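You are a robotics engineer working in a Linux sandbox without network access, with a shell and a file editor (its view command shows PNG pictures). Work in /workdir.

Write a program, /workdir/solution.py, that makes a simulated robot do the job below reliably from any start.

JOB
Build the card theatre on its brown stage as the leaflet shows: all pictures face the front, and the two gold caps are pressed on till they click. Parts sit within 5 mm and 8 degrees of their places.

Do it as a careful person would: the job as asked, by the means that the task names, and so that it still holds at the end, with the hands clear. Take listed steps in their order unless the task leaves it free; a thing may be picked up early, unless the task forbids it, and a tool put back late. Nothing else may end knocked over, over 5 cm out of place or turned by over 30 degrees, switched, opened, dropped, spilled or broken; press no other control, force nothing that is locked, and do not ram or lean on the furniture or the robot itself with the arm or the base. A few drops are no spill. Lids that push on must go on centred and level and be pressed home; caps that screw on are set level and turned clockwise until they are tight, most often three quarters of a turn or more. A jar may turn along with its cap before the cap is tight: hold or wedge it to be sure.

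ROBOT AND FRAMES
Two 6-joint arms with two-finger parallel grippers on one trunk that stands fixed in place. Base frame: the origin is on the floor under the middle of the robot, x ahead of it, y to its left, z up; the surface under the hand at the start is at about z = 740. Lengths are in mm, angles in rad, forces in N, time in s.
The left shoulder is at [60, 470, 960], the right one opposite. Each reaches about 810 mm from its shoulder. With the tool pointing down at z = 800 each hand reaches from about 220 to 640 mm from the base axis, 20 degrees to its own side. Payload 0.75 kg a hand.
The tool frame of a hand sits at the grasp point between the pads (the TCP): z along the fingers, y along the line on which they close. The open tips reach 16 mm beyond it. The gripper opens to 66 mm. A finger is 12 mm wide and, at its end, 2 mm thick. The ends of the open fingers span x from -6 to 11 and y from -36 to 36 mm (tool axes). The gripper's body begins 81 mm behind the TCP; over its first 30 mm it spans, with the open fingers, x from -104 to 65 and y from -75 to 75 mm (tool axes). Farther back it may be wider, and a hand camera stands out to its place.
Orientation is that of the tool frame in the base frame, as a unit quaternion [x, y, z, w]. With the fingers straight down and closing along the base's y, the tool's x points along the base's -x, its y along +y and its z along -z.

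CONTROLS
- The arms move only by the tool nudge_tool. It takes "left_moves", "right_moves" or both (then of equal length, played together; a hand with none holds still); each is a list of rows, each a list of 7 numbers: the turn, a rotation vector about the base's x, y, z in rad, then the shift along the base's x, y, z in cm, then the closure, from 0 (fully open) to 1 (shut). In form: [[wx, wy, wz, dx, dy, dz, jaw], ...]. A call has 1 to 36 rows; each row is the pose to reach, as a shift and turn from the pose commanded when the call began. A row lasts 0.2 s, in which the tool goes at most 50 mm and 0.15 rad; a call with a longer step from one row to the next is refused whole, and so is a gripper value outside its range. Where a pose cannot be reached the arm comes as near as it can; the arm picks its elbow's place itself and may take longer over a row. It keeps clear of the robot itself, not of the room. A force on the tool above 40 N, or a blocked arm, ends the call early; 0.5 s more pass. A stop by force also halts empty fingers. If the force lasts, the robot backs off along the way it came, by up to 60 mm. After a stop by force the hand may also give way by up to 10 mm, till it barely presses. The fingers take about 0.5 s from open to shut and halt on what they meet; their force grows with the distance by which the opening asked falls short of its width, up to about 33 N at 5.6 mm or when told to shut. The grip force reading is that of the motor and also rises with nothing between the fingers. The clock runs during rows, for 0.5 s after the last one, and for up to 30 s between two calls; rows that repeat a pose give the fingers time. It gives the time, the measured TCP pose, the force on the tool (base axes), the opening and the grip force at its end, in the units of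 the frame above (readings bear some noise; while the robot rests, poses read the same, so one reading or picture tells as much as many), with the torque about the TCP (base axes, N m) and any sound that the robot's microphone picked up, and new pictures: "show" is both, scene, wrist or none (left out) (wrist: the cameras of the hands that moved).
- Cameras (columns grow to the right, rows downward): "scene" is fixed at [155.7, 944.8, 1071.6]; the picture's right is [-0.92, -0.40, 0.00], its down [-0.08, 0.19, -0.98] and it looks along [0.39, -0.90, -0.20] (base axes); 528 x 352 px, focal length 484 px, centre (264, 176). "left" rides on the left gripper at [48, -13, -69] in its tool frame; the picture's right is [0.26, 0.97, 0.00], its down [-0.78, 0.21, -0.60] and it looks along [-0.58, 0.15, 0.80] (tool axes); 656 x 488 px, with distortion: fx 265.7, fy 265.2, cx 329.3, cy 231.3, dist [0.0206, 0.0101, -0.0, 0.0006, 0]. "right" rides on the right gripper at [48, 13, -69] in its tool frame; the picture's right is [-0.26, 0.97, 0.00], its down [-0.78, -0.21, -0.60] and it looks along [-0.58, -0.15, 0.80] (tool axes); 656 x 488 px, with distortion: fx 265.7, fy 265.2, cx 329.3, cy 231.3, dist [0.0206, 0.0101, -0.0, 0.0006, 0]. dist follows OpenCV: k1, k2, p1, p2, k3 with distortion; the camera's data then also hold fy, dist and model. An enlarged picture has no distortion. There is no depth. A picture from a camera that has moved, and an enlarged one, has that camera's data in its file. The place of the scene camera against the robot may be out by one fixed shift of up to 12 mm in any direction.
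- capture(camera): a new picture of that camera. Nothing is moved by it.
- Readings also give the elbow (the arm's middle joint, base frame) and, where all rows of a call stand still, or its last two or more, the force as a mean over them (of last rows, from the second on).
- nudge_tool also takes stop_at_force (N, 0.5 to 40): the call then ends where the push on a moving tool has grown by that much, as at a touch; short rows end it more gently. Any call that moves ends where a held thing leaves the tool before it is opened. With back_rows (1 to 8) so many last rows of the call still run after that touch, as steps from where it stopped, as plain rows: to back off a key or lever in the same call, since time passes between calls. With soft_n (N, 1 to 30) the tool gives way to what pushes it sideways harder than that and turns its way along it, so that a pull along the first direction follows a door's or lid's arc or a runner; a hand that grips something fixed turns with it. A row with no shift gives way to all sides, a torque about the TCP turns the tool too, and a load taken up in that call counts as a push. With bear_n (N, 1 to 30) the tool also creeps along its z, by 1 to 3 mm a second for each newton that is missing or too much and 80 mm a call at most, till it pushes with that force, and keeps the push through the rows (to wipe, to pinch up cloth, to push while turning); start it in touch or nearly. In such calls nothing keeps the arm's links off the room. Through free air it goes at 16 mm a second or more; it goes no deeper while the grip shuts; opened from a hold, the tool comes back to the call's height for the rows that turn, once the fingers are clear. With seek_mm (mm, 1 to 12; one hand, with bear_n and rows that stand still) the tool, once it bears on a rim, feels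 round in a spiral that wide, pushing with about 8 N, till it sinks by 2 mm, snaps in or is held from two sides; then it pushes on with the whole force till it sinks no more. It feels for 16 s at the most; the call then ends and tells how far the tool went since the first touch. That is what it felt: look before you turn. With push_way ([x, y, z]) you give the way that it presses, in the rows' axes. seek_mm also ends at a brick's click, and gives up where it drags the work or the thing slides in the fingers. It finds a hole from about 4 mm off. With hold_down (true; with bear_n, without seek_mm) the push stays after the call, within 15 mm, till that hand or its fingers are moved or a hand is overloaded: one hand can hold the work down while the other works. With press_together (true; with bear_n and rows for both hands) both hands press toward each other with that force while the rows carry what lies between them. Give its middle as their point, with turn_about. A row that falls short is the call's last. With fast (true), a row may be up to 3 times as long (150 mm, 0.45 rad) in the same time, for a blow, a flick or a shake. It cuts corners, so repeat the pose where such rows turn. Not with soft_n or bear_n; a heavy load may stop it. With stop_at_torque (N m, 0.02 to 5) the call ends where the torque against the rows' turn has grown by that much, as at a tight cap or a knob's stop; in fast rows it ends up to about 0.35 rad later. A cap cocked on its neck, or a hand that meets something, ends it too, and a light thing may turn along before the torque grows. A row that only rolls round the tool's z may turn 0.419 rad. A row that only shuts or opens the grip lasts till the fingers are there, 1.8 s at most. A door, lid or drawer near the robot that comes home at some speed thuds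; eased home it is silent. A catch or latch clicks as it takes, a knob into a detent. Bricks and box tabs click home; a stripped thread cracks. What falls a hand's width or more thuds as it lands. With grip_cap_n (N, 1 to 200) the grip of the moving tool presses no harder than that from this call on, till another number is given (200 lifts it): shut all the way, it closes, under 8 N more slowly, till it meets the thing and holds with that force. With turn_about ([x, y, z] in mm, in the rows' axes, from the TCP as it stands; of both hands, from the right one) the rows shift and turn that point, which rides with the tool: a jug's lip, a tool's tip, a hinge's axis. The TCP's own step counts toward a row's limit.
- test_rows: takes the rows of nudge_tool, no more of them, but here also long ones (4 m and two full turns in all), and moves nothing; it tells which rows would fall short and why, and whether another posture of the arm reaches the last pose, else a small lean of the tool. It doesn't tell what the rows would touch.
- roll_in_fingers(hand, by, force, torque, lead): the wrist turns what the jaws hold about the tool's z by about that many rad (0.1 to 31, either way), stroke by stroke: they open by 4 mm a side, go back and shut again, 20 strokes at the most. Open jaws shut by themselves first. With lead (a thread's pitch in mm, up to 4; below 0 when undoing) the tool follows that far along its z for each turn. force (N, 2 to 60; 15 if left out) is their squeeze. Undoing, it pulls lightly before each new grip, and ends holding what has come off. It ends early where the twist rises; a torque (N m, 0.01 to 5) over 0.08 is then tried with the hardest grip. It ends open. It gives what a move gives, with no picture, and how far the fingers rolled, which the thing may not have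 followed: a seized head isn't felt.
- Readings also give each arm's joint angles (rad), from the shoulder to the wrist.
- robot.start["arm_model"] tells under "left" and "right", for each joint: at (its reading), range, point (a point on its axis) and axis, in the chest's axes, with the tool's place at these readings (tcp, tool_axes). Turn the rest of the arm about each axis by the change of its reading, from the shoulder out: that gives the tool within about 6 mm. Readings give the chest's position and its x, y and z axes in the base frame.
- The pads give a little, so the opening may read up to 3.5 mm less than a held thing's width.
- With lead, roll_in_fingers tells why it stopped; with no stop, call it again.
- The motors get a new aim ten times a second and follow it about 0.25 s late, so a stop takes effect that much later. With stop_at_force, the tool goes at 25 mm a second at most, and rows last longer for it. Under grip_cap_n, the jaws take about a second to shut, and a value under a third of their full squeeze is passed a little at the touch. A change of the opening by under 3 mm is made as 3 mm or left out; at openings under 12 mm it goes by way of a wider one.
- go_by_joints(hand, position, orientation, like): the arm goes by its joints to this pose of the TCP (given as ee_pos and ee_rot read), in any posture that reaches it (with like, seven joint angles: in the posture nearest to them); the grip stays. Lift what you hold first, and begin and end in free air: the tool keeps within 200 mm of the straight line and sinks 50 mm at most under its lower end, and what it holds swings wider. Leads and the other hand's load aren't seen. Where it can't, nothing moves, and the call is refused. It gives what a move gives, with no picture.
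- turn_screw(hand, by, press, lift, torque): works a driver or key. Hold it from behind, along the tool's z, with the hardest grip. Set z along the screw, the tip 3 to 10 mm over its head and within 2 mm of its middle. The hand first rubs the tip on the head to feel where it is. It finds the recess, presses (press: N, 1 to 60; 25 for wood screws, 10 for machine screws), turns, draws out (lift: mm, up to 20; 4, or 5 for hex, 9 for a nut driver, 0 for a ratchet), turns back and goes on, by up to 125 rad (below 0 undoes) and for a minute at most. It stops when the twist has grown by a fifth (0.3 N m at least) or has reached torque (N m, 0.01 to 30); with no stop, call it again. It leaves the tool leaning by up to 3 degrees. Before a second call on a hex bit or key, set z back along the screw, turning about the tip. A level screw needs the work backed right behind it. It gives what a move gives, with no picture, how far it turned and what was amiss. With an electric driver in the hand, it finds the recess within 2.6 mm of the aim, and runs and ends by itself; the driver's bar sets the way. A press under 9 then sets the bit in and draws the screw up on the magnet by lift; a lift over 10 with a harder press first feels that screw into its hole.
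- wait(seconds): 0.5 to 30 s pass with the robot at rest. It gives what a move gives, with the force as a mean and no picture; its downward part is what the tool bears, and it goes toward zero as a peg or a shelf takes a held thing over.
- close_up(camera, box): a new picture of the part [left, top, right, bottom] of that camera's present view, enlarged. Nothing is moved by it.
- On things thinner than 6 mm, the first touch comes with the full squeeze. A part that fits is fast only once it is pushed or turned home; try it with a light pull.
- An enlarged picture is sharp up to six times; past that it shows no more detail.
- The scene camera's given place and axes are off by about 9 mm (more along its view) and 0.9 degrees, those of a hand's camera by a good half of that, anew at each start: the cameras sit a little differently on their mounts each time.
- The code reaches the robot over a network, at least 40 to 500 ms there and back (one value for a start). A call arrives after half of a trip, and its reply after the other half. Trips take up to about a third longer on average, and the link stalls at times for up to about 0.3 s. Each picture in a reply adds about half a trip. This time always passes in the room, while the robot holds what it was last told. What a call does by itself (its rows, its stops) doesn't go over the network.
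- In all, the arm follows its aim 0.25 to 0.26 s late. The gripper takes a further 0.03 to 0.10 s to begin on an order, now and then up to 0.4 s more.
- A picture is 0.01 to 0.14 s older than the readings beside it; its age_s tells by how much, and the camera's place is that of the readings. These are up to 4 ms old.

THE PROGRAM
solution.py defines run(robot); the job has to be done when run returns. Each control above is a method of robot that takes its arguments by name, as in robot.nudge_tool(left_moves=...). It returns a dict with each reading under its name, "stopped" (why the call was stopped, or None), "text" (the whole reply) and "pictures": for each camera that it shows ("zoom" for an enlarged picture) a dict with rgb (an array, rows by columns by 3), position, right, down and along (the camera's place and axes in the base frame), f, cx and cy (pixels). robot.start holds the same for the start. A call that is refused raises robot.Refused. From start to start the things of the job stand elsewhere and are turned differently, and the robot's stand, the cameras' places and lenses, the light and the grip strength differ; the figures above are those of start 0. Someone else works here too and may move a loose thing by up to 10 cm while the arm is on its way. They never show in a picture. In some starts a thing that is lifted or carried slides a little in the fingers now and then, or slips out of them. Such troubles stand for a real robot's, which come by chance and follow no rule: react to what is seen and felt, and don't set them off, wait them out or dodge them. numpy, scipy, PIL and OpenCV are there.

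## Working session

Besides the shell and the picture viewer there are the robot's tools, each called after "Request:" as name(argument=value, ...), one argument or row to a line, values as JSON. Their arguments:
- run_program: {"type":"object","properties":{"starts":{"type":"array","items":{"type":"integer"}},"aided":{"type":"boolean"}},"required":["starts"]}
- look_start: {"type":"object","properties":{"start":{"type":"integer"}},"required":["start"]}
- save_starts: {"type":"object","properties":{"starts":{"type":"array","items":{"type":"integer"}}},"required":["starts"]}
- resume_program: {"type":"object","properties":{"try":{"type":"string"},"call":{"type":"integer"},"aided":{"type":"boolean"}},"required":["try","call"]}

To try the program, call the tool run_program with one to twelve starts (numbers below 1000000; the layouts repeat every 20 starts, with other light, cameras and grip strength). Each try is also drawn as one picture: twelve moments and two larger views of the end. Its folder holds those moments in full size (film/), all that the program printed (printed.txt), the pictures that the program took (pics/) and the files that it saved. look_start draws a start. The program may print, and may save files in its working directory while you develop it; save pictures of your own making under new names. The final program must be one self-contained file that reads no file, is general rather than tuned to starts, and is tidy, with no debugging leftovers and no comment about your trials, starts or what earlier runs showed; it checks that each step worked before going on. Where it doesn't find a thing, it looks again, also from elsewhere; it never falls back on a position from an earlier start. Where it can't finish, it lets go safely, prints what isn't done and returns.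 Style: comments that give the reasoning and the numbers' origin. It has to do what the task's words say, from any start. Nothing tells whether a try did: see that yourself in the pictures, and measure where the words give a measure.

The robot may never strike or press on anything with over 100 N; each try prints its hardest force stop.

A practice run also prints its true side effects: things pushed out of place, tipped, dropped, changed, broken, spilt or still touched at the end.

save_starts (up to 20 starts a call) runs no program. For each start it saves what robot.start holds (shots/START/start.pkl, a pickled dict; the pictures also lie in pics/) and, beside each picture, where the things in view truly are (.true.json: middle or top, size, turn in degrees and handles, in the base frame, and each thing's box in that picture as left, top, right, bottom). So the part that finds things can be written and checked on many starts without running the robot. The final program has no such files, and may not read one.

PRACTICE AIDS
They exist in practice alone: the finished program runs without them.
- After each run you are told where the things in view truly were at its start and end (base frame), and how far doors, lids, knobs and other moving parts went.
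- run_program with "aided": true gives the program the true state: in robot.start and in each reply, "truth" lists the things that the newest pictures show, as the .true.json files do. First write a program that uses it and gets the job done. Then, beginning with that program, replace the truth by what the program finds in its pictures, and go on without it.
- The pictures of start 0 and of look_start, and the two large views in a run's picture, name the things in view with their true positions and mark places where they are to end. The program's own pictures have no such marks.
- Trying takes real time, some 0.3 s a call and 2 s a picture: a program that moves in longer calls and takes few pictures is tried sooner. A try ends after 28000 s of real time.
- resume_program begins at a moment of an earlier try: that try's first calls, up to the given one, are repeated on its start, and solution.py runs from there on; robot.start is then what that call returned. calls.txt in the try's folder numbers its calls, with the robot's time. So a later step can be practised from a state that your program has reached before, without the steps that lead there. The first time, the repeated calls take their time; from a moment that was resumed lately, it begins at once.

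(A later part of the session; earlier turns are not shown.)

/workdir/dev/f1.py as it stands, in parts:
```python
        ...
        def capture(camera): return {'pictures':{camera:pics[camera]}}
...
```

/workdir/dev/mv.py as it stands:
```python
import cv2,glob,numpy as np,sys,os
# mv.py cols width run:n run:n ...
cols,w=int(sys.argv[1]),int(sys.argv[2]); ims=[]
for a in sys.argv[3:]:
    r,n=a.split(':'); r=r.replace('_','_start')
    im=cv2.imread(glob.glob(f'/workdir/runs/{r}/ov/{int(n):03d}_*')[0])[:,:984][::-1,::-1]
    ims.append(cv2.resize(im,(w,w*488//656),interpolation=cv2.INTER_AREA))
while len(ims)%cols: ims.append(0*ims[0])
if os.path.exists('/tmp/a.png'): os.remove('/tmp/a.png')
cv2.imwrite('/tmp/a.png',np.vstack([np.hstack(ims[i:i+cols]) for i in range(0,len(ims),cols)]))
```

```bash
cd /workdir && cat src/50_scene.py; cat dev/trace.py dev/e21.py; cat dev/seg.sh dev/sum.sh
```

```text
# ----------------------------------------------------------------------------------------------
# The scene: where everything is, what is in the way, and how to look at it
# ----------------------------------------------------------------------------------------------

class Scene:
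    # Space to keep out of, as blocks: the leaflet behind the board and whatever stands beside it.
    AROUND = [(215, 600, -260, 260, 290), (-400, 600, 440, 900, 75), (-400, 600, -900, -440, 75)]
    # The deck that carries the arms, in the base frame.
    DECK = (-400, 190, -700, 700, 835)
    # A card leans by up to 3 degrees in its slot.
    SLOT_LEANS = np.linspace(-2.5, 2.5, 5) * DEG

    def __init__(self, robot):
        self.robot, self.parts, self.rng = robot, leaflet(), np.random.default_rng(0)
        self.calibration = Calibration()
        self.hands = [Hand(robot, side, self.calibration) for side in ("left", "right")]
        self.hands[0].other, self.hands[1].other = self.hands[::-1]
        self.stage, self.surveyed, self.retrying = np.eye(4), False, False

    def whim(self):
        """0 at first, then a random number up to 1, so that a new attempt doesn't repeat the one that failed."""
        return self.rng.random() * self.retrying

    def whereabouts(self, but=None):
        """The parts that have been found, with their present poses."""
        held = {hand.load: hand.tool @ hand.grip for hand in self.hands if hand.load}
        return [(part, held.get(part, part.pose)) for part in self.parts if part.pose is not None and part is not but]

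    # ---- room to move

    def clearance(self, balls, but=None):
        def to_blocks(points, blocks):
            b = np.array(blocks, float)[:, None]
            beyond = np.maximum(np.maximum(b[..., 0:4:2] - points[:, :2], points[:, :2] - b[..., 1:4:2]), 0)
            return np.sqrt((beyond ** 2).sum(2) + np.maximum(points[:, 2] - b[..., 4], 0) ** 2).min(0)

        unseen = [] if self.surveyed else [(*rack[:4], WALL_HEIGHT + 5) for rack in RACKS]
        points = balls[:, :3]
        room = np.minimum(to_blocks(points, BLOCKS + self.AROUND + unseen), points[:, 2])
        room = np.minimum(room, to_blocks(apply(self.calibration.kit_pose(), points), [self.DECK]))
        least = (room - balls[:, 3]).min()
        for part, T in self.whereabouts(but):
            least = min(least, (part.distance(apply(inv(T), points)) - balls[:, 3]).min())
        return least

    def room(self, hand, T, other):
        """The least distance from a hand and its load, at the pose T, to anything else."""
        balls = hand.balls(T, hand.laden_body())
        return min(self.clearance(balls, hand.load), gap_between(balls, other) - 15) if hand.at_ease(T) else -99

    def clear_above(self, hand, T, room):
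        """The lowest pose above T that has this much room."""
        other = hand.other.balls()
        for up in range(0, 240, 4):
            above = hand.drawn_in(shifted(T, up * EZ))
            if self.room(hand, above, other) >= room:
                return above
        raise Setback(f"the {hand.side} hand has no room")

    def free_lean(self, part):
        """How far a card can lean over its slot before it lies on those in front of it, when they have given way."""
        least = np.pi / 2
        for card in self.parts:
            if part.slotted and card.slotted and card.built and card.goal[0, 3] < part.goal[0, 3] - 10:
                points = apply(inv(part.above_goal(0)) @ card.goal @ pose(rotation=rot_y(self.SLOT_LEANS[0])), card.points)
                x, _, z = points[part.outside(points) < 0].T
                least = np.arctan2(-x - card.thickness - 1.5, z).min(initial=least)
        return least

    def travel(self, hand, goal):
        """Go to a pose. Where there is no way, first the other hand and then this one stands aside."""
        for first in (None, hand.other, hand):
            if first:
                self.stand_aside(first)
            rows = self.route(hand, goal)
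            if rows:
                return hand.move(rows)
        raise Setback(f"the {hand.side} hand has no free way")

    def stand_aside(self, hand):
        aside = pose((350, 380 * hand.sign, 1080), rot_z(-hand.sign * 45 * DEG) @ FINGERS_DOWN)
        hand.move(self.route(hand, inv(self.calibration.kit_pose()) @ aside))

    def make_way(self, hand, T):
        """Get the other hand away from a pose and from the space above it."""
        if any(gap_between(hand.balls(shifted(T, shift), hand.laden_body()), hand.other.balls()) < 40
               for shift in ((0, 0, 0), (-35, 0, 50), (-15, 0, 110))):
            self.stand_aside(hand.other)

    def route(self, hand, goal, margin=16):
        """Poses along the shortest of some detours, upward and toward the robot, that has room all along."""
        start, room = hand.tool, functools.partial(self.room, hand, other=hand.other.balls())
        ends, best = [(start[:3, 3], room(start)), (goal[:3, 3], room(goal))], (-0.5, [], [])
        top = max(start[2, 3], goal[2, 3])
        detours = [(up, back) for up in (0, 20, 45, 75, 110, 150) for back in (0, 40, 100, 180)]
        for detour in [None] + sorted(detours, key=lambda d: d[0] + 0.6 * d[1]):
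            corners = [start, goal]
            if detour:
                corners[1:1] = [shifted(T, (top + detour[0] - T[2, 3]) * EZ) for T in corners]
                middle = moved(corners[1], step_between(corners[1], corners[2]) / 2)
                corners.insert(2, shifted(middle, -detour[1] * EX))
            path = [hand.drawn_in(T) for A, B in zip(corners, corners[1:]) for T in line_to(A, B, 9, 0.04)]
            rooms, spare = [], 0
            for T in path:
                rooms.append(room(T))
                # Near the ends there can be no more room than the ends have.
                need = min([margin] + [r - 1.5 + 0.15 * np.linalg.norm(T[:3, 3] - p) for p, r in ends])
                spare = min(spare, (rooms[-1] - need) / (abs(need) + 4))
                if spare <= best[0]:
                    break
            if spare > best[0]:
                best = spare, path, rooms
            if spare == 0:
                break
        _, path, rooms = best
        # The arm cuts corners by about one row's length, so rows are short where room is scarce.
        rows, i = [], -1
        while i < len(path) - 1:
            i = min(i + int(np.clip(min(rooms[max(i - 1, 0):i + 6]) / 11, 1, 3)), len(path) - 1)
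            rows.append(path[i])
        return rows

    # ---- looking

    def hidden(self, hand, eye, points, but=None, other=None):
        """Which points this hand's camera can't see from the eye."""
        hidden = behind_blocks(eye, points) | behind_balls(eye, points, hand.other.balls() if other is None else other)
        for part, T in self.whereabouts(but):
            hidden |= part.hides(apply(inv(T), eye), apply(inv(T), points))
        return hidden

    def picture(self, hand, points=None):
        """A new picture, enlarged to these points if given."""
        if points is None:
            view = hand.view = View(self.robot.capture(camera=hand.side)["pictures"][hand.side])
        else:
            at, size = hand.view.project(apply(inv(hand.tool @ hand.mount), points)), hand.view.size
            half = size * np.clip(((np.ptp(at, axis=0) + 40) / size).max(), 0.25, 0.8) / 2
            middle = np.clip((at.min(0) + at.max(0)) / 2, half, size - half)
            box = np.r_[middle - half, middle + half].astype(int).tolist()
            view = View(self.robot.close_up(camera=hand.side, box=box)["pictures"]["zoom"])
        view.mask_fingers(hand.mount, hand.gap)
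        view.place, view.hand = hand.tool @ hand.mount, hand
        return view

    def look(self, hand, points=None):
        hand.rest_a_moment()
        view = self.picture(hand, points)
        self.locate(hand, view)
        return view

    def kit_sights(self, hand, view, T):
        """The kit's edges that a view can show, if the kit is at about this pose in the camera's frame."""
        edges = copy.copy(KIT_EDGES)
        edges.point = np.where(ON_STAGE[:, None], apply(self.stage, edges.point), edges.point)
        edges = edges.pick(view.shows(view.project(apply(T, edges.point)), -60))
        return [(view, np.eye(4), edges.pick(~self.hidden(hand, inv(T)[:3, 3], edges.point)))]

    def fit_kit(self, hand, view, T):
        """Fit the kit with no help from the readings. Its many parallel lines trap a fit, so that is shaken loose."""
        spread, fits = np.array([5, 5, 8, 0.02, 0.02, 0.02]), []
        for shake in [0] + [1] * 15:
            start = T @ moved(np.eye(4), shake * spread * self.rng.standard_normal(6))
            fits.append(Fit(self.kit_sights(hand, view, start), start, np.diag(0.1 / spread ** 2), (12, 6, 3, 1.5)))
            T = max(fits, key=Fit.worth).pose
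        return max(fits, key=Fit.worth)

    def locate(self, hand, view, start=None):
        """Find the camera's pose from the kit's edges, and learn from it. Returns whether that worked."""
        c = self.calibration
        guess = inv(hand.true_pose(c.state) @ hand.mount)
        H = np.array([step_between(guess, inv(hand.true_pose(c.state + 1e-5 * e) @ hand.mount)) / 1e-5
                      for e in np.eye(len(c.state))]).T
        rest = H[:, hand.own][:, 6:] * c.REST
        expected = H @ c.covariance @ H.T + rest @ rest.T
        firmness = np.linalg.inv(expected)
        start = inv(view.place) if start is None else start
        sights = self.kit_sights(hand, view, start)
        fit = Fit(sights, guess, firmness, (6, 3, 1.5), start)
        for _ in range(12):
            if fit.share > 0.7 or fit.expected < 60:
                break
            start = moved(guess, np.linalg.cholesky(expected) @ self.rng.standard_normal(6))
            other = Fit(sights, guess, firmness, (12, 6, 3, 1.5), start)
            fit = other if other.found * other.share > 1.25 * fit.found * fit.share else fit
        step = step_between(guess, fit.pose)
        if fit.share < 0.55 or fit.found < 60 or step @ firmness @ step > 100:
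            return False
        gain = c.covariance @ H.T @ firmness
        c.state = c.state + gain @ step
        c.covariance = c.covariance - gain @ (expected - np.linalg.inv(fit.firmness)) @ gain.T
        view.place, model = inv(fit.pose), hand.true_pose(c.state)
        hand.rest, hand.rest_at = step_between(model, view.place @ inv(hand.mount)), model[:3, 3]
        return True

    def track_stage(self, view):
        """Between its cleats the stage can shift by a millimetre and turn by 3 degrees, more than a slot forgives."""
        seen = ~self.hidden(view.hand, view.place[:3, 3], KIT_EDGES.point)
        board = Fit([(view, view.place, KIT_EDGES.pick(seen & ~ON_STAGE))], np.eye(4),
                    firmness_about(np.eye(4), view.place, (1, 1, 1), (0.3, 0.3, 0.3)), (6, 3, 1.5))
        sights = [(view, inv(board.pose) @ view.place, KIT_EDGES.pick(seen & ON_STAGE))]
        firmness = firmness_about(self.stage, self.stage, (0.3, 0.3, 0.001), (0.001, 0.001, 0.2))
        stage = Fit(sights, self.stage, firmness, (3, 1.5))
        for turn in np.arange(-4, 4.1, 0.8) * DEG if stage.share < 0.75 else ():
            other = Fit(sights, turn_about(np.mean(CLEATS[2][:2]) * EX, turn * EZ), firmness / 9, (6, 3, 1.5))
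            stage = other if other.share > stage.share + 0.1 else stage
        if board.found > 120 and board.share > 0.5 and stage.found > 100 and stage.share > 0.5:
            self.stage = stage.pose
            for part in self.parts:
                part.goal = self.stage @ part.on_stage

    def sights(self, part, T, views):
        """The part's edges that each view can show, if it is at about this pose."""
        sights = []
        for view in views:
            eye = view.place[:3, 3]
            edges = part.edges(apply(inv(T), eye))
            sights.append((view, view.place, edges.pick(~self.hidden(view.hand, eye, apply(T, edges.point), part))))
        return sights

    @staticmethod
    def facing(hand, target, azimuth, elevation, distance):
        """The tool pose whose camera has a target in the free part of its picture, just beside the fingers' ends."""
        sight = rot_z(azimuth) @ rot_y(elevation) @ EX
        R = rot_z(azimuth) @ rot_y(elevation + 17 * DEG - 90 * DEG) @ FINGERS_DOWN
        return pose(target - distance * sight - R @ hand.mount[:3, 3], R)

    def free_for(self, hand, T, others):
        """Whether a hand can look from a pose. A wrist that bends upward would have to flip on the way there."""
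        balls, q = hand.balls(T, hand.body(OPENING)), hand.joints_for(T)
        return (hand.at_ease(T) and abs(q[3]) < 1.3 + 0.4 * (q[4] > 0.7) and q[4] > 0.3
                and hand.stretch(T) < hand.STRETCH - 10 and self.clearance(balls) > 18
                and all(gap_between(balls, other) > 40 for other in others))

    def viewpoint(self, hand, part, T, others):
        """From where this hand sees most of a part at the pose T, while the other one is at others[0]."""
        front = np.arctan2(T[1, 0], T[0, 0]) if isinstance(part, Card) else 0
        best = (0, None)
        for azimuth in -hand.sign * np.arange(0, 76, 12.5) * DEG:
            for elevation in np.array([22, 32, 42, 50, 58]) * DEG:
                for distance in (170, 210, 260, 320, 390):
                    tool = self.facing(hand, apply(T, part.middle), azimuth, elevation, distance)
                    if distance < 2.3 * part.radius or not self.free_for(hand, tool, others):
                        continue
                    eye = apply(tool, hand.mount[:3, 3])
                    seen = 1 - self.hidden(hand, eye, apply(T, part.points), part, others[0]).mean()
                    # From about 35 degrees aside, a card's shift and its lean both show.
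                    slant = np.cos(1.6 * (abs(azimuth - front) - 33 * DEG)) * np.cos(elevation - 30 * DEG)
                    if isinstance(part, Card):
                        seen *= np.clip(-2.5 * unit(apply(inv(T), eye) - part.middle)[0], 0, 1) ** 2
                    worth = seen * slant / (distance + 150) * (1 + self.whim())
                    best = max(best, (worth, tool), key=lambda b: b[0])
                    break
        if best[1] is None:
            raise Setback(f"there is no view of the {part.name}")
        return best[1]

    # ---- finding things

    def find_kit(self):
        """Look over the table from high up with both hands, and calibrate their cameras on the way."""
        for hand in self.hands:
            hand.set_aim()
        for ahead, turn in ((15, 30), (28, 15), (5, 45), (20, 0)):
            for hand in sorted(self.hands, key=lambda h: h.sign * h.pose[1, 3]):
                T = pose((310, 190 * hand.sign, 1070), rot_z(-hand.sign * turn * DEG) @ rot_y(-ahead * DEG) @ FINGERS_DOWN)
                hand.follow(line_to(hand.pose, T, 35, 0.12))
            if all([self.first_look(hand) for hand in self.hands]):
                return
        raise Setback("the theatre's board isn't to be seen")

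    def first_look(self, hand):
        hand.rest_a_moment()
        picture = self.robot.capture(camera=hand.side)["pictures"][hand.side]
        mount, share = find_mount(picture, hand.gap, hand.mount)
        if share < 0.75:
            return False
        hand.mount, c = mount, self.calibration
        view = hand.view = View(picture)
        view.mask_fingers(mount, hand.gap)
        view.place = hand.tool @ mount
        first, to_camera = not c.state.any(), inv(hand.pose @ mount)
        rough = [inv(view.place)]
        if first:
            places = np.array([to_camera @ pose((x, y, MAT_HEIGHT), rot_z(a * DEG)) for x in range(330, 720, 15)
                               for y in range(-270, 271, 15) for a in (-20, -10, 0, 10, 20)])
            score = likeness(view, colour_features(cv2.GaussianBlur(view.rgb, (0, 0), 4)), places)
            rough = places[np.argsort(-score)[:12:4]]
        for kit in rough:
            fit = self.fit_kit(hand, view, match_colours(view, kit, self.rng))
            if first:
                seen = inv(to_camera) @ fit.pose
                c.kit = pose((*seen[:2, 3], MAT_HEIGHT), rot_z(np.arctan2(seen[1, 0], seen[0, 0])))
            if fit.share > 0.68 and fit.found > 300 and self.locate(hand, view, fit.pose):
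                return True
        return False

    def find_cards(self):
        """Look at each rack's front and rear rows, from more sides while cards are missing."""
        for ahead, azimuth, elevation in ((-75, 15, 50), (45, 20, 42), (-75, -15, 55), (45, -15, 50), (-60, 35, 45),
                                          (-60, 0, 62), (40, 0, 55)):
            for hand, rack in zip(self.hands, RACKS):
                target = np.array([ahead, np.mean(rack[2:4]), 40])
                stands = [self.facing(hand, target, hand.sign * azimuth * DEG, elevation * DEG, far) for far in (280, 230)]
                stands = [T for T in stands if self.free_for(hand, T, [hand.other.balls()])]
                missing = [p for p in self.parts if isinstance(p, Card) and p.pose is None]
                if missing and stands:
                    self.travel(hand, stands[0])
                    view = self.look(hand)
                    # The low roof cards are half hidden by the others. Of two twins, a rack holds that of its side.
                    for card in sorted(missing, key=lambda p: (isinstance(p, RoofCard), -hand.sign * p.goal[1, 3])):
                        self.search_rack(card, rack, view)
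        self.surveyed = True

    def search_rack(self, card, rack, view):
        floor = RACK_TOP - SLOT_DEPTH
        taken = [(T[0, 3], T[1, 3], part.foot) for part, T in self.whereabouts()]
        spots = [(x, y, floor) for x in RACK_ROWS for y in np.arange(rack[2] + card.foot, rack[3] - card.foot, 1.5)
                 if not any(abs(x - a) < 20 and abs(y - b) < card.foot + foot for a, b, foot in taken)]
        if spots:
            places = np.array([pose(spot, rot_y(lean)) for spot in spots for lean in self.SLOT_LEANS])
            score = evidence(view, card.front.pick(card.front.point[:, 2] > SLOT_DEPTH + 2), places, 1.6)
            fit = self.best_fit(card, self.likeliest(card, places, score), [view], self.in_slot)
            if score.max() > 0.06 and fit.share > 0.45 and fit.found > 20:
                fit = self.fit_standing(card, fit.pose, [self.picture(view.hand, apply(fit.pose, card.points))])
                if fit.share > 0.65 and fit.found > 60:
                    card.pose = fit.pose

    @staticmethod
    def in_slot(T, mm=0.3):
        return firmness_about(T, T @ pose(6 * EZ), (mm, 2, mm), (0.3, 1.5, 0.3))

    @staticmethod
    def likeliest(part, poses, score):
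        """A few of many poses that score high and lie apart; waves, flags and notches repeat, so one won't do."""
        some, score = [], score.copy()
        corners = np.array([(0, part.radius, 0, 1), (0, -part.radius, 2 * part.middle[2], 1)]).T
        while len(some) < 4 and score.max() > -1:
            some.append(poses[score.argmax()])
            score[np.linalg.norm((poses - some[-1]) @ corners, axis=1).max(1) < 6] = -1
        return some

    def best_fit(self, part, starts, views, firmness):
        return max((Fit(self.sights(part, T, views), T, firmness(T), (4, 2, 1.5)) for T in starts), key=Fit.worth)

    def fit_near(self, part, T, poses, views, firmness, blur=1.4):
        """Fit a part that is at T or at one of many poses round it."""
        _, _, edges = self.sights(part, T, views[:1])[0]
        poses = np.array(poses)
        score = evidence(views[0], edges, poses, blur) if len(edges.point) else np.zeros(len(poses))
        return self.best_fit(part, [T] + self.likeliest(part, poses, score), views, firmness)

    def fit_standing(self, card, T, views):
        """Fit a card in its slot. Failing that, look along the slot, and allow for a camera that is some mm out."""
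        poses = [T @ turn_about(6 * EZ, lean * EY) for lean in self.SLOT_LEANS + np.arctan2(T[2, 0], T[2, 2])]
        fit = self.best_fit(card, poses, views, self.in_slot)
        for shifts in (np.outer(np.arange(-60, 61, 1.5), EY), np.mgrid[-4:5:2, -6:7:2, -4:5:2].reshape(3, -1).T):
            if fit.share < 0.8 and not card.built:
                others = [shifted(P, shift) for P in poses for shift in shifts]
                other = self.fit_near(card, T, others, views, lambda P: self.in_slot(P, 1.5))
                fit = other if other.worth() > 1.2 * fit.worth() else fit
        return fit

    def fit_built(self, part, views):
        """Fit a part at or not quite down in its place; failing that, one that has also tipped over there."""
        T, fits = part.above_goal(-part.entry), []
        sways = np.arange(-9, 10, 1.5) - part.sway if isinstance(part, RoofCard) else [0]
        mm = (2.5, 1, 2) if isinstance(part, Bunting) else (0.4, 2, 2)
        tipped = min(part.entry / part.ends[0, 1] / 2, 15 * DEG) * np.linspace(-1, 1, 21 if part.slotted else 9)
        for leans, rolls in ((np.arange(-4.5, 5, 1.5), [0]), (np.arange(-21 if part.slotted else -9, 10, 1.5), tipped)):
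            turns = np.array([turn_about(part.seat, (roll, lean * DEG, 0)) for lean in leans for roll in rolls])
            poses = np.array([shifted(T, (x, 0, z)) for x in sways for z in np.arange(0, part.entry + 1, 2)])
            fits.append(self.fit_near(part, T, (poses[:, None] @ turns).reshape(-1, 4, 4), views,
                                      lambda T: firmness_about(T, T @ pose(part.seat), mm, (1.5, 1.5, 0.4))))
            if fits[-1].share > 0.7:
                break
        return max(fits, key=Fit.worth)

    def fit_held(self, hand, views):
        """Fit the part in a hand. It lies in the plane between the fingers, but may have slid and turned there."""
        part, pinch = hand.load, hand.tool @ pose(PINCH)
        T = hand.tool @ part.between_fingers(hand.grip)
        lever = np.linalg.norm(apply(T, part.points) - pinch[:3, 3], axis=1).max()
        fits = []
        for mm, degrees, pitch in ((6, 12, 2), (21, 36, 3.5)):
            shifts, turns = np.arange(-mm, mm + 1, pitch), np.linspace(-1, 1, 2 * int(degrees * DEG * lever / pitch) + 3)
            poses = (pinch @ np.array([pose((x, 0, z)) for x in shifts for z in shifts])[:, None]
                     @ np.array([pose(rotation=rot_y(a * degrees * DEG)) for a in turns]) @ inv(pinch) @ T)
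            fits.append(self.fit_near(part, T, poses.reshape(-1, 4, 4), views,
                                      lambda T: firmness_about(T, pinch, (3, 0.35, 3), (0.5, 3, 0.5)), 0.7 * pitch))
            if fits[-1].share > 0.75:
                break
        return max(fits, key=Fit.worth)

    def find_cap(self, cap):
        """Look over the board's front, from more places while no loose cap shows, and pick the nearest one."""
        cap.pose = None
        hands = sorted(self.hands, key=lambda hand: hand.stretch(cap.goal))
        for target in ((-110, 0.7 * cap.goal[1, 3], 0), (-110, 110, 0), (-110, -110, 0), (20, 0, 0)):
            for hand in hands:
                stands = [self.facing(hand, np.array(target), -hand.sign * azimuth * DEG, 60 * DEG, far)
                          for azimuth in (15, 40) for far in (240, 300)]
                stands = [T for T in stands if self.free_for(hand, T, [hand.other.balls()])]
                if stands:
                    self.travel(hand, stands[0])
                    found = self.search_caps(self.look(hand))
                    if found:
                        cap.pose = min(found, key=lambda T: np.linalg.norm(T[:3, 3] - cap.goal[:3, 3]))
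                        return

    def search_caps(self, view):
        """Poses of the loose caps that a view shows: gold spots that have a cap's outline."""
        x, y = np.meshgrid(np.arange(-260, 200, 2.0), np.arange(-260, 260, 2.0))
        ground = np.where(np.abs(x) < BOARD_DEPTH / 2, 0, -BOARD_THICKNESS)
        for x0, x1, y0, y1, top in BLOCKS:
            ground = np.where((x > x0) & (x < x1) & (y > y0) & (y < y1), top, ground)
        points = np.stack([x, y, ground + Cap.middle[2]], -1)
        at = view.pixels(points)
        r, g, b = np.moveaxis(view.sample(at), -1, 0)
        gold = np.clip((g - b) / (g + 20) - 0.3, 0, 0.3) * (r > g) * view.shows(at)
        score = ndimage.gaussian_filter(gold, 2.2) - ndimage.gaussian_filter(gold, 7)
        peaks = np.argwhere((score == ndimage.maximum_filter(score, 9)) & (score > 0.04))
        found = []
        for i, j in sorted(peaks, key=lambda p: -score[tuple(p)])[:10]:
            if not any(part.hides(apply(inv(T), view.place[:3, 3]), apply(inv(T), points[i, j][None]))[0]
                       for part, T in self.whereabouts() if isinstance(part, Card) or part.built):
                fit = self.fit_cap(pose(points[i, j] - Cap.middle), [view])
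                if fit.share > 0.65 and fit.found > 10:
                    found.append(fit.pose)
        return found

    def fit_cap(self, T, views, mm=(4, 4, 0.2)):
        firmness = firmness_about(T, T, mm, (0.2, 0.2, 0.01))
        sights = [(view, view.place, self.parts[0].edges(apply(inv(T), view.place[:3, 3]))) for view in views]
        return Fit(sights, T, firmness, (6, 3, 2))
_J=[None,None]
def truth_line(job,hold):
    r=job.robot._r.capture(camera=hold.hand.other.side); out=''
    T=job.calibration.kit_pose()@hold.part.goal
    for t in r.get('truth') or []:
        n=t.get('name','')
        if 'stage' in n or (hold.part.name.replace('left ','').replace('right ','') in n and abs(t['centre'][1]-T[1,3])<40): out+=f" | {n[:5]} {t['centre']} y{t['yaw']} t{t['tilt']}"
    return out.replace('.0','')
@hook(Job,'slide_in')
def _(o,self,hold):
    _J[:]=self,hold
    try: o(self,hold)
    finally: _J[0]=None
@hook(Arm,'follow')
def _(o,self,*a,**k):
    r=o(self,*a,**k)
    if any(f.name=='draw_out' for f in traceback.extract_stack()): log('       ^',apply(self.tool,PINCH)-self.load.pose[:3,3],f'g{self.gap} s{self.stretch(self.tool):.0f}',np.round(self.reply[self.side+'_wrist_force']).astype(int))
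    return r
TRUTH=[False]
@hook(Arm,'send')
def _(o,self,*a,**k):
    r=o(self,*a,**k)
    if _J[0]:
        job,hold=_J
        who=[f.name for f in traceback.extract_stack()[::-1] if f.name not in ('_','<lambda>','follow','move','send')][0]
        if who!='steer': log('       >',who[:6],hold.part.off_mouth(self.tool@self.grip).mean(0) if self.load else apply(self.tool,PINCH)-hold.part.above_goal(0)[:3,3],f'g{self.gap}',np.round(self.reply[self.side+'_wrist_force']).astype(int),truth_line(job,hold) if TRUTH[0] and not self.load and hold.wedged and who!='creep' else '')
    return r
import glob
@hook(Arm,'send')
def _(o,self,aims,**k):
    r=o(self,aims,**k)
    s=[np.linalg.norm(T[:3,3]-WRIST_TO_TCP*T[:3,2]-self.shoulder) for T in aims+[self.pose]]
    if max(s)>599: log(f'      far: aims {max(s[:-1],default=0):.1f} now {s[-1]:.1f} rows {len(aims)}')
    return r
def run(robot):
    spec=eval(open('/workdir/dev/resume.txt').read()); t=robot.start['t']
    for run_,name,n in spec:
        f=sorted(glob.glob(f'/workdir/runs/{run_}/ck_*{name}*'))[-1]; c=int(os.path.basename(f)[3:7])
        tt=[float(l.split()[1]) for l in open(f'/workdir/runs/{run_}/calls.txt') if l.split()[0]==str(c)][0]
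        if abs(tt-t)<3: break
    job=restore(Spy(robot),f); todo=[p for p in job.parts if not p.built]
    go(job,todo[:n],n>len(todo))
#!/bin/bash
# dev/seg.sh RUN_START 'part' [grep -E pattern] [cols]
awk -v p="== $2" 'index($0,"==")==1{on=index($0,p)==1} on' /workdir/runs/$1/log.txt | grep -E "${3:-.}" | sed -E 's/  */ /g; s/\[ /[/g' | cut -c1-${4:-140}
#!/bin/bash
# dev/sum.sh RUNNO : compact summary of the logs
for d in /workdir/runs/$1_start*; do echo "--- $(basename $d)"; grep -E "SETBACK|!!|Error|DONE" $d/log.txt | grep -v "heard: snap'\]" | cut -c1-${2:-150} | head -${3:-14}; done
```

```bash
cd /workdir && dev/seg.sh 053_start43 'autumn' . 170 | head -70; ls runs/053_start43/ck_*autumn*
```

```text
== autumn tree r t48 (-9,80) a0 L22 c390 t624 real905
 loc r OK f266 n13 300 0.66 [-0.6 1. -0.2 0.2 0.1 0. ] #63
 stand autumn tree #64 253 1.00 [0.1 -0.4 0.2 0. 0. -0.1]
 jaw r 15.0 [-0.8 -0.3 -0.3 0.2 0.3 -0.1] c395 t637 gap 15.2 F [-0.7, 0.8, 1.9]
 steer r True 0 [-0.2 -0.3 -0.3 -0.2 0. -0. ] s471 c396 t641 gap 15.2 F [-7.5, -1.2, 2.2]
 steer r True 4 [0.5 0.6 0.1 0.3 -0.1 -0. ] s469 c401 t647 gap 15.2 F [-5.4, 1.0, 2.7]
 jaw r 0 [0.8 -0.2 -0.1 -0.1 -0.1 -0.2] c402 t648 gap 1.2 F [-2.9, -0.5, 1.4]
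 ^ [-0.7 -8.6 93.5] g1.2 s471 [0 1 -5]
 jaw l 66.0 [-0.1 0.1 -0.5 -0. 0.1 -0. ] c407 t661 gap 66.0 F [0.6, -1.0, 3.8]
 loc l OK f266 n1 370 0.82 [0.7 0.5 -0. -0. 0. -0. ] 
 stage [(200, 0.8), (164, 0.81)] [0.65, 0.72, 0.02]
 loc l OK f700 n1 104 0.95 [-0.3 -0.3 0.3 0. -0. 0. ] 
 held #65 245 1.00 chg [0.2 0.2 0.1 0.8 0.2 0. ] off [0.8 -1.7 45.5 0.6 -1.7 45.5] rot [-0.1 -24.5 -0.7] c411 t664 gap 1.2 F [0.1, 0.2, 1.4]
 steer r True 3 [-0.7 1.1 16.6 -0.7 1.1 16.5] [-0.5 0.6 0.5 0.3 0.1 0.1] s588 c415 t672 gap 1.2 F [-14.0, -6.8, 2.1]
 loc l OK f742 n1 152 0.85 [-0.1 -0. -0.5 -0. -0.1 0. ] 
 loc r OK f266 n1 649 0.80 [-0.3 -0.4 -0.4 -0.2 -0.1 -0.1] 
 held #66 245 1.00 chg [-0.2 0. 0.3 -0. -0.2 -0.1] off [0.6 -0.6 9.5 0.6 -0.6 9.5] rot [0.2 -22.5 -0. ] c419 t674 gap 1.2 F [-13.5, -6.8, 1.3]
 steer r False 10 [-0.9 -2.3 2.8 -1. -2.3 2.9] [1. -1. -0. -0.2 0. -0.3] s592 c429 t690 gap 1.2 F [5.5, 3.4, -0.4]
 > lower [-1.4 -0.3 -3.8] g1.2 [-2 -2 3] 
 loc l OK f755 n1 145 0.76 [0.5 -0.1 0.1 0.1 0.1 -0.1] 
 loc r OK f266 n1 648 0.80 [0.7 0.1 -0.1 0. 0.1 0.1] 
 held #67 191 0.98 chg [0.1 -0.2 -0.1 0.5 -0.6 -0.1] off [-0.2 0.5 -3.6 -0.1 0.5 -3.9] rot [0.9 -22.6 0.1] c433 t693 gap 1.2 F [-2.1, -0.7, 3.2]
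 > relax [-0. 0.7 -2.9] g1.2 [-12 -6 2] 
 > open_t [-30.7 -8.5 71.1] g18.2 [-11 -4 2] 
 jaw r 18.418790501658588 [-0.1 0.6 0.4 0.1 -0.1 0.1] c435 t696 gap 18.2 F [-10.7, -4.0, 2.4]
 > let_up [-3.8 -9.3 69.2] g18.2 [16 7 -6] 
 > go_str [-3.8 -10.1 85.1] g18.2 [2 0 -4] 
 loc l OK f706 n1 142 0.73 [-0.5 0.1 0.1 0. -0. 0. ] 
 BUILT autumn tree #68 33 0.15 [-0.1 -1. 11.6 13.1 -20.9 -0.2] c439
 jaw l 66.0 [0. 0.1 0.1 0. 0. 0. ] c442 t711 gap 66.0 F [-12.7, 9.7, -2.6]
 loc l OK f266 n1 636 0.82 [0.3 0.3 0.4 -0.1 0.1 0. ] 
 stage [(322, 0.81), (353, 0.9)] [0.36, 0.66, -0.2]
 loc l OK f1047 n1 218 0.87 [-0.1 -0.3 -0.4 0. -0. 0. ] 
 BUILT autumn tree #69 49 0.22 [-0.1 -0. 0.1 -14.7 -19.8 0.1] c446
 jaw l 66.0 [0.1 0. -0. 0. -0. -0.1] c449 t718 gap 66.0 F [-7.4, 4.7, -0.4]
 loc l OK f266 n1 647 0.84 [-0.1 -0.1 0.3 -0. 0. 0. ] 
 stage [(310, 0.79), (358, 0.89)] [0.32, 0.65, -0.22]
 loc l OK f1047 n1 214 0.86 [0.1 0. -0.2 -0. -0. -0. ] 
 BUILT autumn tree #70 48 0.22 [-0. 0.5 0. -14.3 -19.7 0.2] c453
SETBACK the autumn tree isn't in its place c453 check < build < persist < run < run < <module> < _run_code < _run_module_as_main
 jaw l 66.0 [0.1 -0.2 0.4 -0. -0.1 -0. ] c456 t725 gap 66.0 F [-6.4, 4.8, -2.2]
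 jaw r 18.2 [0.5 0.2 0.1 0.1 -0.1 -0. ] c460 t729 gap 18.2 F [2.0, 1.3, 0.3]
 loc l OK f266 n1 421 0.81 [-0.6 -0.7 -0. 0.1 -0. 0.1] 
 loc r OK f266 n1 531 0.81 [-0.5 -0.3 -0.2 0. 0. -0.1] 
 loc l OK f266 n1 278 0.73 [-0.2 -0.2 0.9 0. 0.1 0.1] 
 loc r OK f266 n1 317 0.74 [-0.9 -0.2 1.4 0. 0.1 0. ] 
 loc l OK f266 n1 578 0.85 [-0.4 -0.8 -0.2 0. -0. 0. ] 
 loc r OK f266 n1 745 0.85 [-0.3 -0.2 -0.2 0. 0.1 -0. ] 
 loc l OK f266 n1 338 0.78 [-0.1 0.2 0.2 0. 0. 0. ] 
 loc r OK f266 n1 621 0.87 [-0.5 -0.3 1.2 -0. 0.1 -0. ] 
 loc l OK f266 n1 348 0.84 [-0.2 -0. -0.4 -0. -0.1 0.1] 
 loc r OK f266 n1 377 0.80 [-0.4 -0.2 -0.2 0. -0.1 -0.1] 
 loc l OK f266 n1 507 0.82 [-0.1 -0.6 0.5 0. -0. 0. ] 
 loc r OK f266 n1 649 0.81 [0. 0.2 0.3 -0. 0.1 0. ] 
 loc l OK f266 n1 471 0.86 [-0.2 0.2 -0.1 -0. 0.1 0. ] 
 loc r OK f266 n1 587 0.87 [-0.3 -0.5 1.1 -0. 0.1 0.1] 
SETBACK the autumn tree isn't to be seen c503 find < build < persist < run < run < <module> < _run_code < _run_module_as_main
 jaw l 66.0 [0.2 -0. 0.2 0. -0. -0. ] c506 t786 gap 66.0 F [-2.7, 0.8, -0.8]
 jaw r 18.2 [0. 0. 0.1 0. -0. 0. ] c510 t791 gap 18.2 F [0.9, 0.4, -1.8]
 loc l OK f266 n1 410 0.81 [-0.5 -0.7 -0. 0.1 -0. 0. ] 
 loc r OK f266 n1 516 0.80 [-0.2 -0. -0.3 0. -0. -0.1] 
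 loc l OK f266 n1 271 0.73 [-0.3 -0. 0.8 0. 0. 0.1] 
 loc r OK f266 n1 310 0.72 [-0.6 -0.3 1.2 0.1 0.1 0. ] 
 loc l OK f266 n1 571 0.85 [-0.2 -0.8 -0.2 0.1 -0. -0.1] 
 loc r OK f266 n1 731 0.85 [-0.1 -0.1 -0.3 0. 0. 0. ] 
 loc l OK f266 n1 344 0.79 [-0.2 0.2 0.2 -0. 0. 0.1] 
 loc r OK f266 n1 628 0.87 [-0.4 -0.3 1.1 -0. 0.1 -0. ] 
 loc l OK f266 n1 359 0.81 [-0.1 -0.4 -0.2 0.1 -0. 0. ] 
 loc r OK f266 n13 324 0.70 [-0.2 -0.5 -0.2 0. -0.1 -0.1] #71
 loc l OK f266 n1 507 0.81 [-0.1 -0.6 0.1 0. 0. -0.1] 
runs/053_start43/ck_0390_autumn_tree.pkl
```

```bash
cd /workdir && python3 dev/mv.py 3 620 053_43:66 053_43:67 053_43:68 053_43:69
```

```text
(no output)
```

View /tmp/a.png

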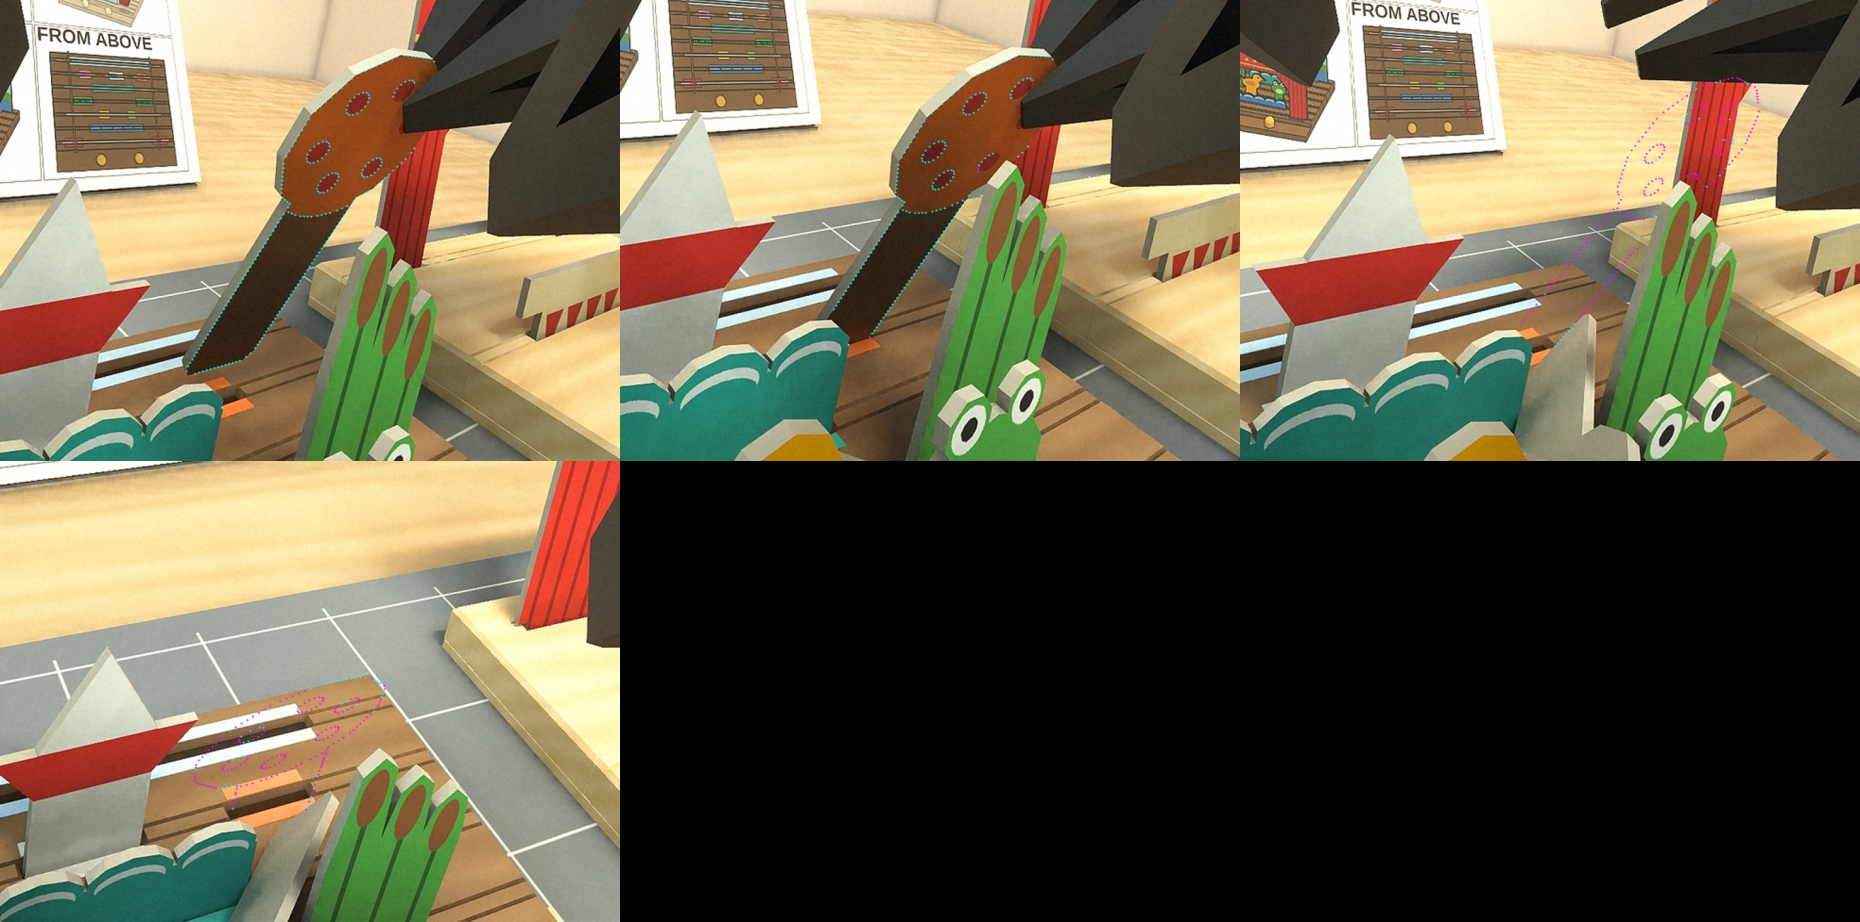

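```bash
cd /workdir && sed -n '430,440p' runs/053_start43/calls.txt | cut -c1-150; cat dev/e22.py | head -40; cat > solution.py <<'E'
def run(robot):
    for cam in ('left','scene'):
        r=robot.capture(camera=cam)
        for t in r.get('truth') or []:
            if 'autumn' in t.get('name','') or 'stage' in t.get('name',''): print(cam,{k:v for k,v in t.items() if k in('name','centre','yaw','tilt')})
E
```

```text
430 691.5 s nudge_tool
431 692.8 s wait
432 693.0 s close_up
433 693.3 s capture
434 694.7 s nudge_tool
435 695.8 s nudge_tool
436 699.3 s nudge_tool
437 700.7 s nudge_tool
438 701.9 s wait
439 702.1 s close_up
440 708.0 s nudge_tool
import glob
def run(robot):
    job=restore(Spy(robot),sorted(glob.glob('/workdir/runs/048_start52/ck_*arch*'))[-1])
    h=job.hands[1]; part=job.parts[12]; h.jaw=1
    def show(t):
        r=robot.capture(camera='right'); tr=[(x['centre'],x['yaw'],x['tilt']) for x in r['truth'] if 'arch' in x['name']]
        print(t,apply(h.tool,PINCH)-part.pose[:3,3],h.gap,h.reply['right_wrist_force'],f'{h.stretch(h.tool):.0f}',step_between(h.pose,h.aim)[:3],tr)
    show('start'); h.set_aim(); show('aim'); start=h.tool; x0=apply(start,PINCH)[0]-part.pose[0,3]
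    if CAP: h.open_to(0,grip_cap_n=CAP); show('cap')
    for k in range(12):
        up=h.tool[2,3]-start[2,3]
        h.move([shifted(start,(h.gap/2-1-x0,0,up+4))]*2,insist=0.9); show(k)
        if h.gap<2.2: break
CAP=11
```

Request:
resume_program(
  try="053_start43",
  call=435,
  aided=true,
)

```text
start 43: the program ran to its end; ended at 697 s after 2 calls; force stops 0; side effects: none; picture: runs/054_start43/film.png
truly, at the start (base frame, mm): blue waves card middle [490.0, 352.0, 775.0], turned -90.0 degrees; teal waves card middle [490.0, -177.0, 779.0], turned -90.0 degrees; duck figure middle [490.0, 239.0, 790.0], turned -90.0 degrees; frog figure middle [490.0, -257.0, 787.0], turned -90.0 degrees; boat figure middle [490.0, -317.0, 797.0], turned -90.0 degrees; reeds card middle [545.0, 247.0, 800.0], turned -90.0 degrees; reeds card middle [545.0, -177.0, 800.0], turned -90.0 degrees; blossom tree middle [543.0, 347.0, 808.0], turned -90.0 degrees; autumn tree middle [543.0, -277.0, 808.0], turned -90.0 degrees; backdrop middle [708.0, 307.0, 827.0], turned -90.0 degrees; curtain arch middle [713.0, -237.0, 827.0], turned -90.0 degrees; roof rail middle [600.0, 307.0, 773.0], turned -90.0 degrees; roof rail middle [600.0, -237.0, 773.0], turned -90.0 degrees; purple bunting card middle [655.0, 307.0, 779.0], turned -90.0 degrees; cream bunting card middle [655.0, -237.0, 779.0], turned -90.0 degrees; footlight cap middle [475.0, 119.0, 765.0], turned -90.0 degrees
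truly, at the end (base frame, mm): blue waves card middle [588.0, 35.0, 776.0], turned -90.0 degrees; teal waves card middle [651.0, 35.0, 780.0], turned -90.0 degrees; duck figure middle [609.0, 55.0, 791.0], turned -90.0 degrees; frog figure middle [609.0, 5.0, 788.0], turned -90.0 degrees; boat figure middle [672.0, 27.0, 798.0], turned -90.0 degrees; reeds card middle [629.0, 94.0, 801.0], turned -90.0 degrees; reeds card middle [628.0, -22.0, 801.0], turned -90.0 degrees; blossom tree middle [543.0, 347.0, 808.0], turned -90.0 degrees; autumn tree middle [655.0, -24.0, 811.0], turned -90.0 degrees; backdrop middle [708.0, 307.0, 827.0], turned -90.0 degrees; curtain arch middle [713.0, -237.0, 827.0], turned -90.0 degrees; roof rail middle [600.0, 307.0, 773.0], turned -90.0 degrees; roof rail middle [600.0, -237.0, 773.0], turned -90.0 degrees; purple bunting card middle [655.0, 307.0, 779.0], turned -90.0 degrees; cream bunting card middle [655.0, -237.0, 779.0], turned -90.0 degrees; footlight cap middle [540.0, 71.0, 776.0], turned -91.0 degrees
left {'name': 'autumn tree', 'centre': [659.0, -23.0, 813.0], 'yaw': -91.0, 'tilt': 16}
scene {'name': 'autumn tree', 'centre': [659.0, -24.0, 812.0], 'yaw': -90.0, 'tilt': 16}
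```

```bash
cd /workdir && sed -n 1,45p src/20_kit.py; cat > solution.py <<'E'
def run(robot):
    def show(r,tag):
        for t in r.get('truth') or []:
            if 'autumn' in t.get('name',''): print(tag,r.get('t'),{k:v for k,v in t.items() if k in('centre','yaw','tilt','size')})
    show(robot.capture(camera='left'),'held')
    robot.nudge_tool(right_moves=[[0,0,0,0,0,0,1-18.42/66]])
    for k in range(16): show(robot.capture(camera='left'),k)
E
```

```text
# ----------------------------------------------------------------------------------------------
# The kit. Its frame has the origin in the middle of the mat's top, x toward the stage's back, y to
# the left and z up. All sizes are measured in pictures against the mat's 50 mm grid.
# ----------------------------------------------------------------------------------------------

MAT, GRID, PINE, WALNUT, SHADE = (135, 145, 152), (235, 238, 235), (245, 220, 160), (160, 115, 75), (45, 30, 20)
BOARD_DEPTH, BOARD_THICKNESS = 330.0, 16.0
MAT_HEIGHT = 740 + BOARD_THICKNESS
STAGE_TOP, APRON_TOP, RACK_TOP = 18.8, 10.0, 18.0
STAGE_ROWS = -33.0 + 21 * np.arange(7)
GRID_X, GRID_Y = -0.2 + 49.62 * np.arange(-3, 4), 49.85 * np.arange(-7.5, 8)
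RACK_ROWS = -110.0 + 55 * np.arange(5)
# Solid blocks as (x from, x to, y from, y to, top): stage, apron, two racks and the stage's four cleats.
STAGE = (-45, 104.4, -109.4, 109.4, STAGE_TOP)
APRON = (-75, -45, -110, 110, APRON_TOP)
RACKS = [(-124, 124, 157, 387, RACK_TOP), (-124, 124, -387, -157, RACK_TOP)]
CLEATS = [(-83, -76, -17, 17, 9), (106, 113, -17, 17, 9), (-2, 32, 111, 118, 9), (-2, 32, -118, -111, 9)]
BLOCKS = [STAGE, APRON] + RACKS + CLEATS
PEG = (-60.0, 35.0, 18.0)
# A slot is flanked by two stripes of colour: row, middle, length, colour.
MARKS = [(0, 80, 30, (245, 80, 70)), (0, -80, 30, (245, 80, 70)), (1, 0, 100, (105, 175, 250)),
         (2, -30, 16, (200, 240, 110)), (2, 22, 20, (255, 230, 100)), (3, 58, 34, (120, 220, 90)),
         (3, -58, 34, (120, 220, 90)), (4, 0, 80, (80, 235, 215)), (5, -58, 22, (255, 165, 90)),
         (5, -8, 28, (250, 250, 250)), (5, 50, 22, (255, 180, 225)), (6, 0, 160, (220, 240, 252))]
STRIPE = (2.7, 6.5)
SEAM = 2.15


class Edges:
    """Points on edges that a camera can find.

    point, along: where the edge is and its direction; inward: toward the side that has the colour
    inner; outer: the other side's colour (NaN if it can be anything); width: 0 for a step, else the
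    width of a line of the colour inner; face, hidden: normals of faces that have to look toward and away
    from the camera for the edge to appear so (0 for none).
    """
    FIELDS = ("point", "along", "inward", "inner", "outer", "width", "face", "hidden")

    def __init__(self, parts):
        for i, name in enumerate(self.FIELDS):
            setattr(self, name, np.concatenate([part[i] for part in parts]))

    @staticmethod
    def line(a, b, inward, inner, outer=None, width=0.0, face=(0, 0, 0), hidden=(0, 0, 0), spacing=2.5, trim=0.7):
```

Request:
resume_program(
  try="053_start43",
  call=434,
  aided=true,
)

```text
start 43: the program ran to its end; ended at 701 s after 18 calls; force stops 0; side effects: none; picture: runs/055_start43/film.png
truly, at the start (base frame, mm): blue waves card middle [490.0, 352.0, 775.0], turned -90.0 degrees; teal waves card middle [490.0, -177.0, 779.0], turned -90.0 degrees; duck figure middle [490.0, 239.0, 790.0], turned -90.0 degrees; frog figure middle [490.0, -257.0, 787.0], turned -90.0 degrees; boat figure middle [490.0, -317.0, 797.0], turned -90.0 degrees; reeds card middle [545.0, 247.0, 800.0], turned -90.0 degrees; reeds card middle [545.0, -177.0, 800.0], turned -90.0 degrees; blossom tree middle [543.0, 347.0, 808.0], turned -90.0 degrees; autumn tree middle [543.0, -277.0, 808.0], turned -90.0 degrees; backdrop middle [708.0, 307.0, 827.0], turned -90.0 degrees; curtain arch middle [713.0, -237.0, 827.0], turned -90.0 degrees; roof rail middle [600.0, 307.0, 773.0], turned -90.0 degrees; roof rail middle [600.0, -237.0, 773.0], turned -90.0 degrees; purple bunting card middle [655.0, 307.0, 779.0], turned -90.0 degrees; cream bunting card middle [655.0, -237.0, 779.0], turned -90.0 degrees; footlight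 cap middle [475.0, 119.0, 765.0], turned -90.0 degrees
truly, at the end (base frame, mm): blue waves card middle [588.0, 35.0, 776.0], turned -90.0 degrees; teal waves card middle [651.0, 35.0, 780.0], turned -90.0 degrees; duck figure middle [609.0, 55.0, 791.0], turned -90.0 degrees; frog figure middle [609.0, 5.0, 788.0], turned -90.0 degrees; boat figure middle [672.0, 27.0, 798.0], turned -90.0 degrees; reeds card middle [629.0, 94.0, 801.0], turned -90.0 degrees; reeds card middle [628.0, -22.0, 801.0], turned -90.0 degrees; blossom tree middle [543.0, 347.0, 808.0], turned -90.0 degrees; autumn tree middle [657.0, -24.0, 808.0], turned -85.0 degrees; backdrop middle [708.0, 307.0, 827.0], turned -90.0 degrees; curtain arch middle [713.0, -237.0, 827.0], turned -90.0 degrees; roof rail middle [600.0, 307.0, 773.0], turned -90.0 degrees; roof rail middle [600.0, -237.0, 773.0], turned -90.0 degrees; purple bunting card middle [655.0, 307.0, 779.0], turned -90.0 degrees; cream bunting card middle [655.0, -237.0, 779.0], turned -90.0 degrees; footlight cap middle [540.0, 71.0, 776.0], turned -91.0 degrees
held None {'centre': [654.0, -23.0, 817.0], 'size': [42.0, 2.0, 95.0], 'yaw': -90.0, 'tilt': 23}
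0 None {'centre': [654.0, -22.0, 812.0], 'size': [42.0, 2.0, 95.0], 'yaw': -93.0, 'tilt': 22}
1 None {'centre': [659.0, -22.0, 813.0], 'size': [42.0, 2.0, 95.0], 'yaw': -93.0, 'tilt': 16}
2 None {'centre': [655.0, -22.0, 812.0], 'size': [42.0, 2.0, 95.0], 'yaw': -90.0, 'tilt': 21}
3 None {'centre': [654.0, -22.0, 811.0], 'size': [42.0, 2.0, 95.0], 'yaw': -94.0, 'tilt': 22}
4 None {'centre': [657.0, -24.0, 812.0], 'size': [42.0, 2.0, 95.0], 'yaw': -89.0, 'tilt': 19}
5 None {'centre': [659.0, -23.0, 811.0], 'size': [42.0, 2.0, 95.0], 'yaw': -90.0, 'tilt': 16}
6 None {'centre': [657.0, -23.0, 811.0], 'size': [42.0, 2.0, 95.0], 'yaw': -89.0, 'tilt': 18}
7 None {'centre': [656.0, -22.0, 811.0], 'size': [42.0, 2.0, 95.0], 'yaw': -93.0, 'tilt': 20}
8 None {'centre': [655.0, -22.0, 811.0], 'size': [42.0, 2.0, 95.0], 'yaw': -95.0, 'tilt': 21}
9 None {'centre': [657.0, -23.0, 811.0], 'size': [42.0, 2.0, 95.0], 'yaw': -90.0, 'tilt': 19}
10 None {'centre': [660.0, -23.0, 811.0], 'size': [42.0, 2.0, 95.0], 'yaw': -95.0, 'tilt': 16}
11 None {'centre': [658.0, -24.0, 810.0], 'size': [42.0, 2.0, 95.0], 'yaw': -86.0, 'tilt': 17}
12 None {'centre': [658.0, -24.0, 809.0], 'size': [42.0, 2.0, 95.0], 'yaw': -86.0, 'tilt': 16}
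13 None {'centre': [659.0, -24.0, 809.0], 'size': [42.0, 2.0, 95.0], 'yaw': -90.0, 'tilt': 16}
14 None {'centre': [657.0, -24.0, 808.0], 'size': [42.0, 2.0, 95.0], 'yaw': -83.0, 'tilt': 18}
15 None {'centre': [660.0, -25.0, 808.0], 'size': [42.0, 2.0, 95.0], 'yaw': -86.0, 'tilt': 14}
```

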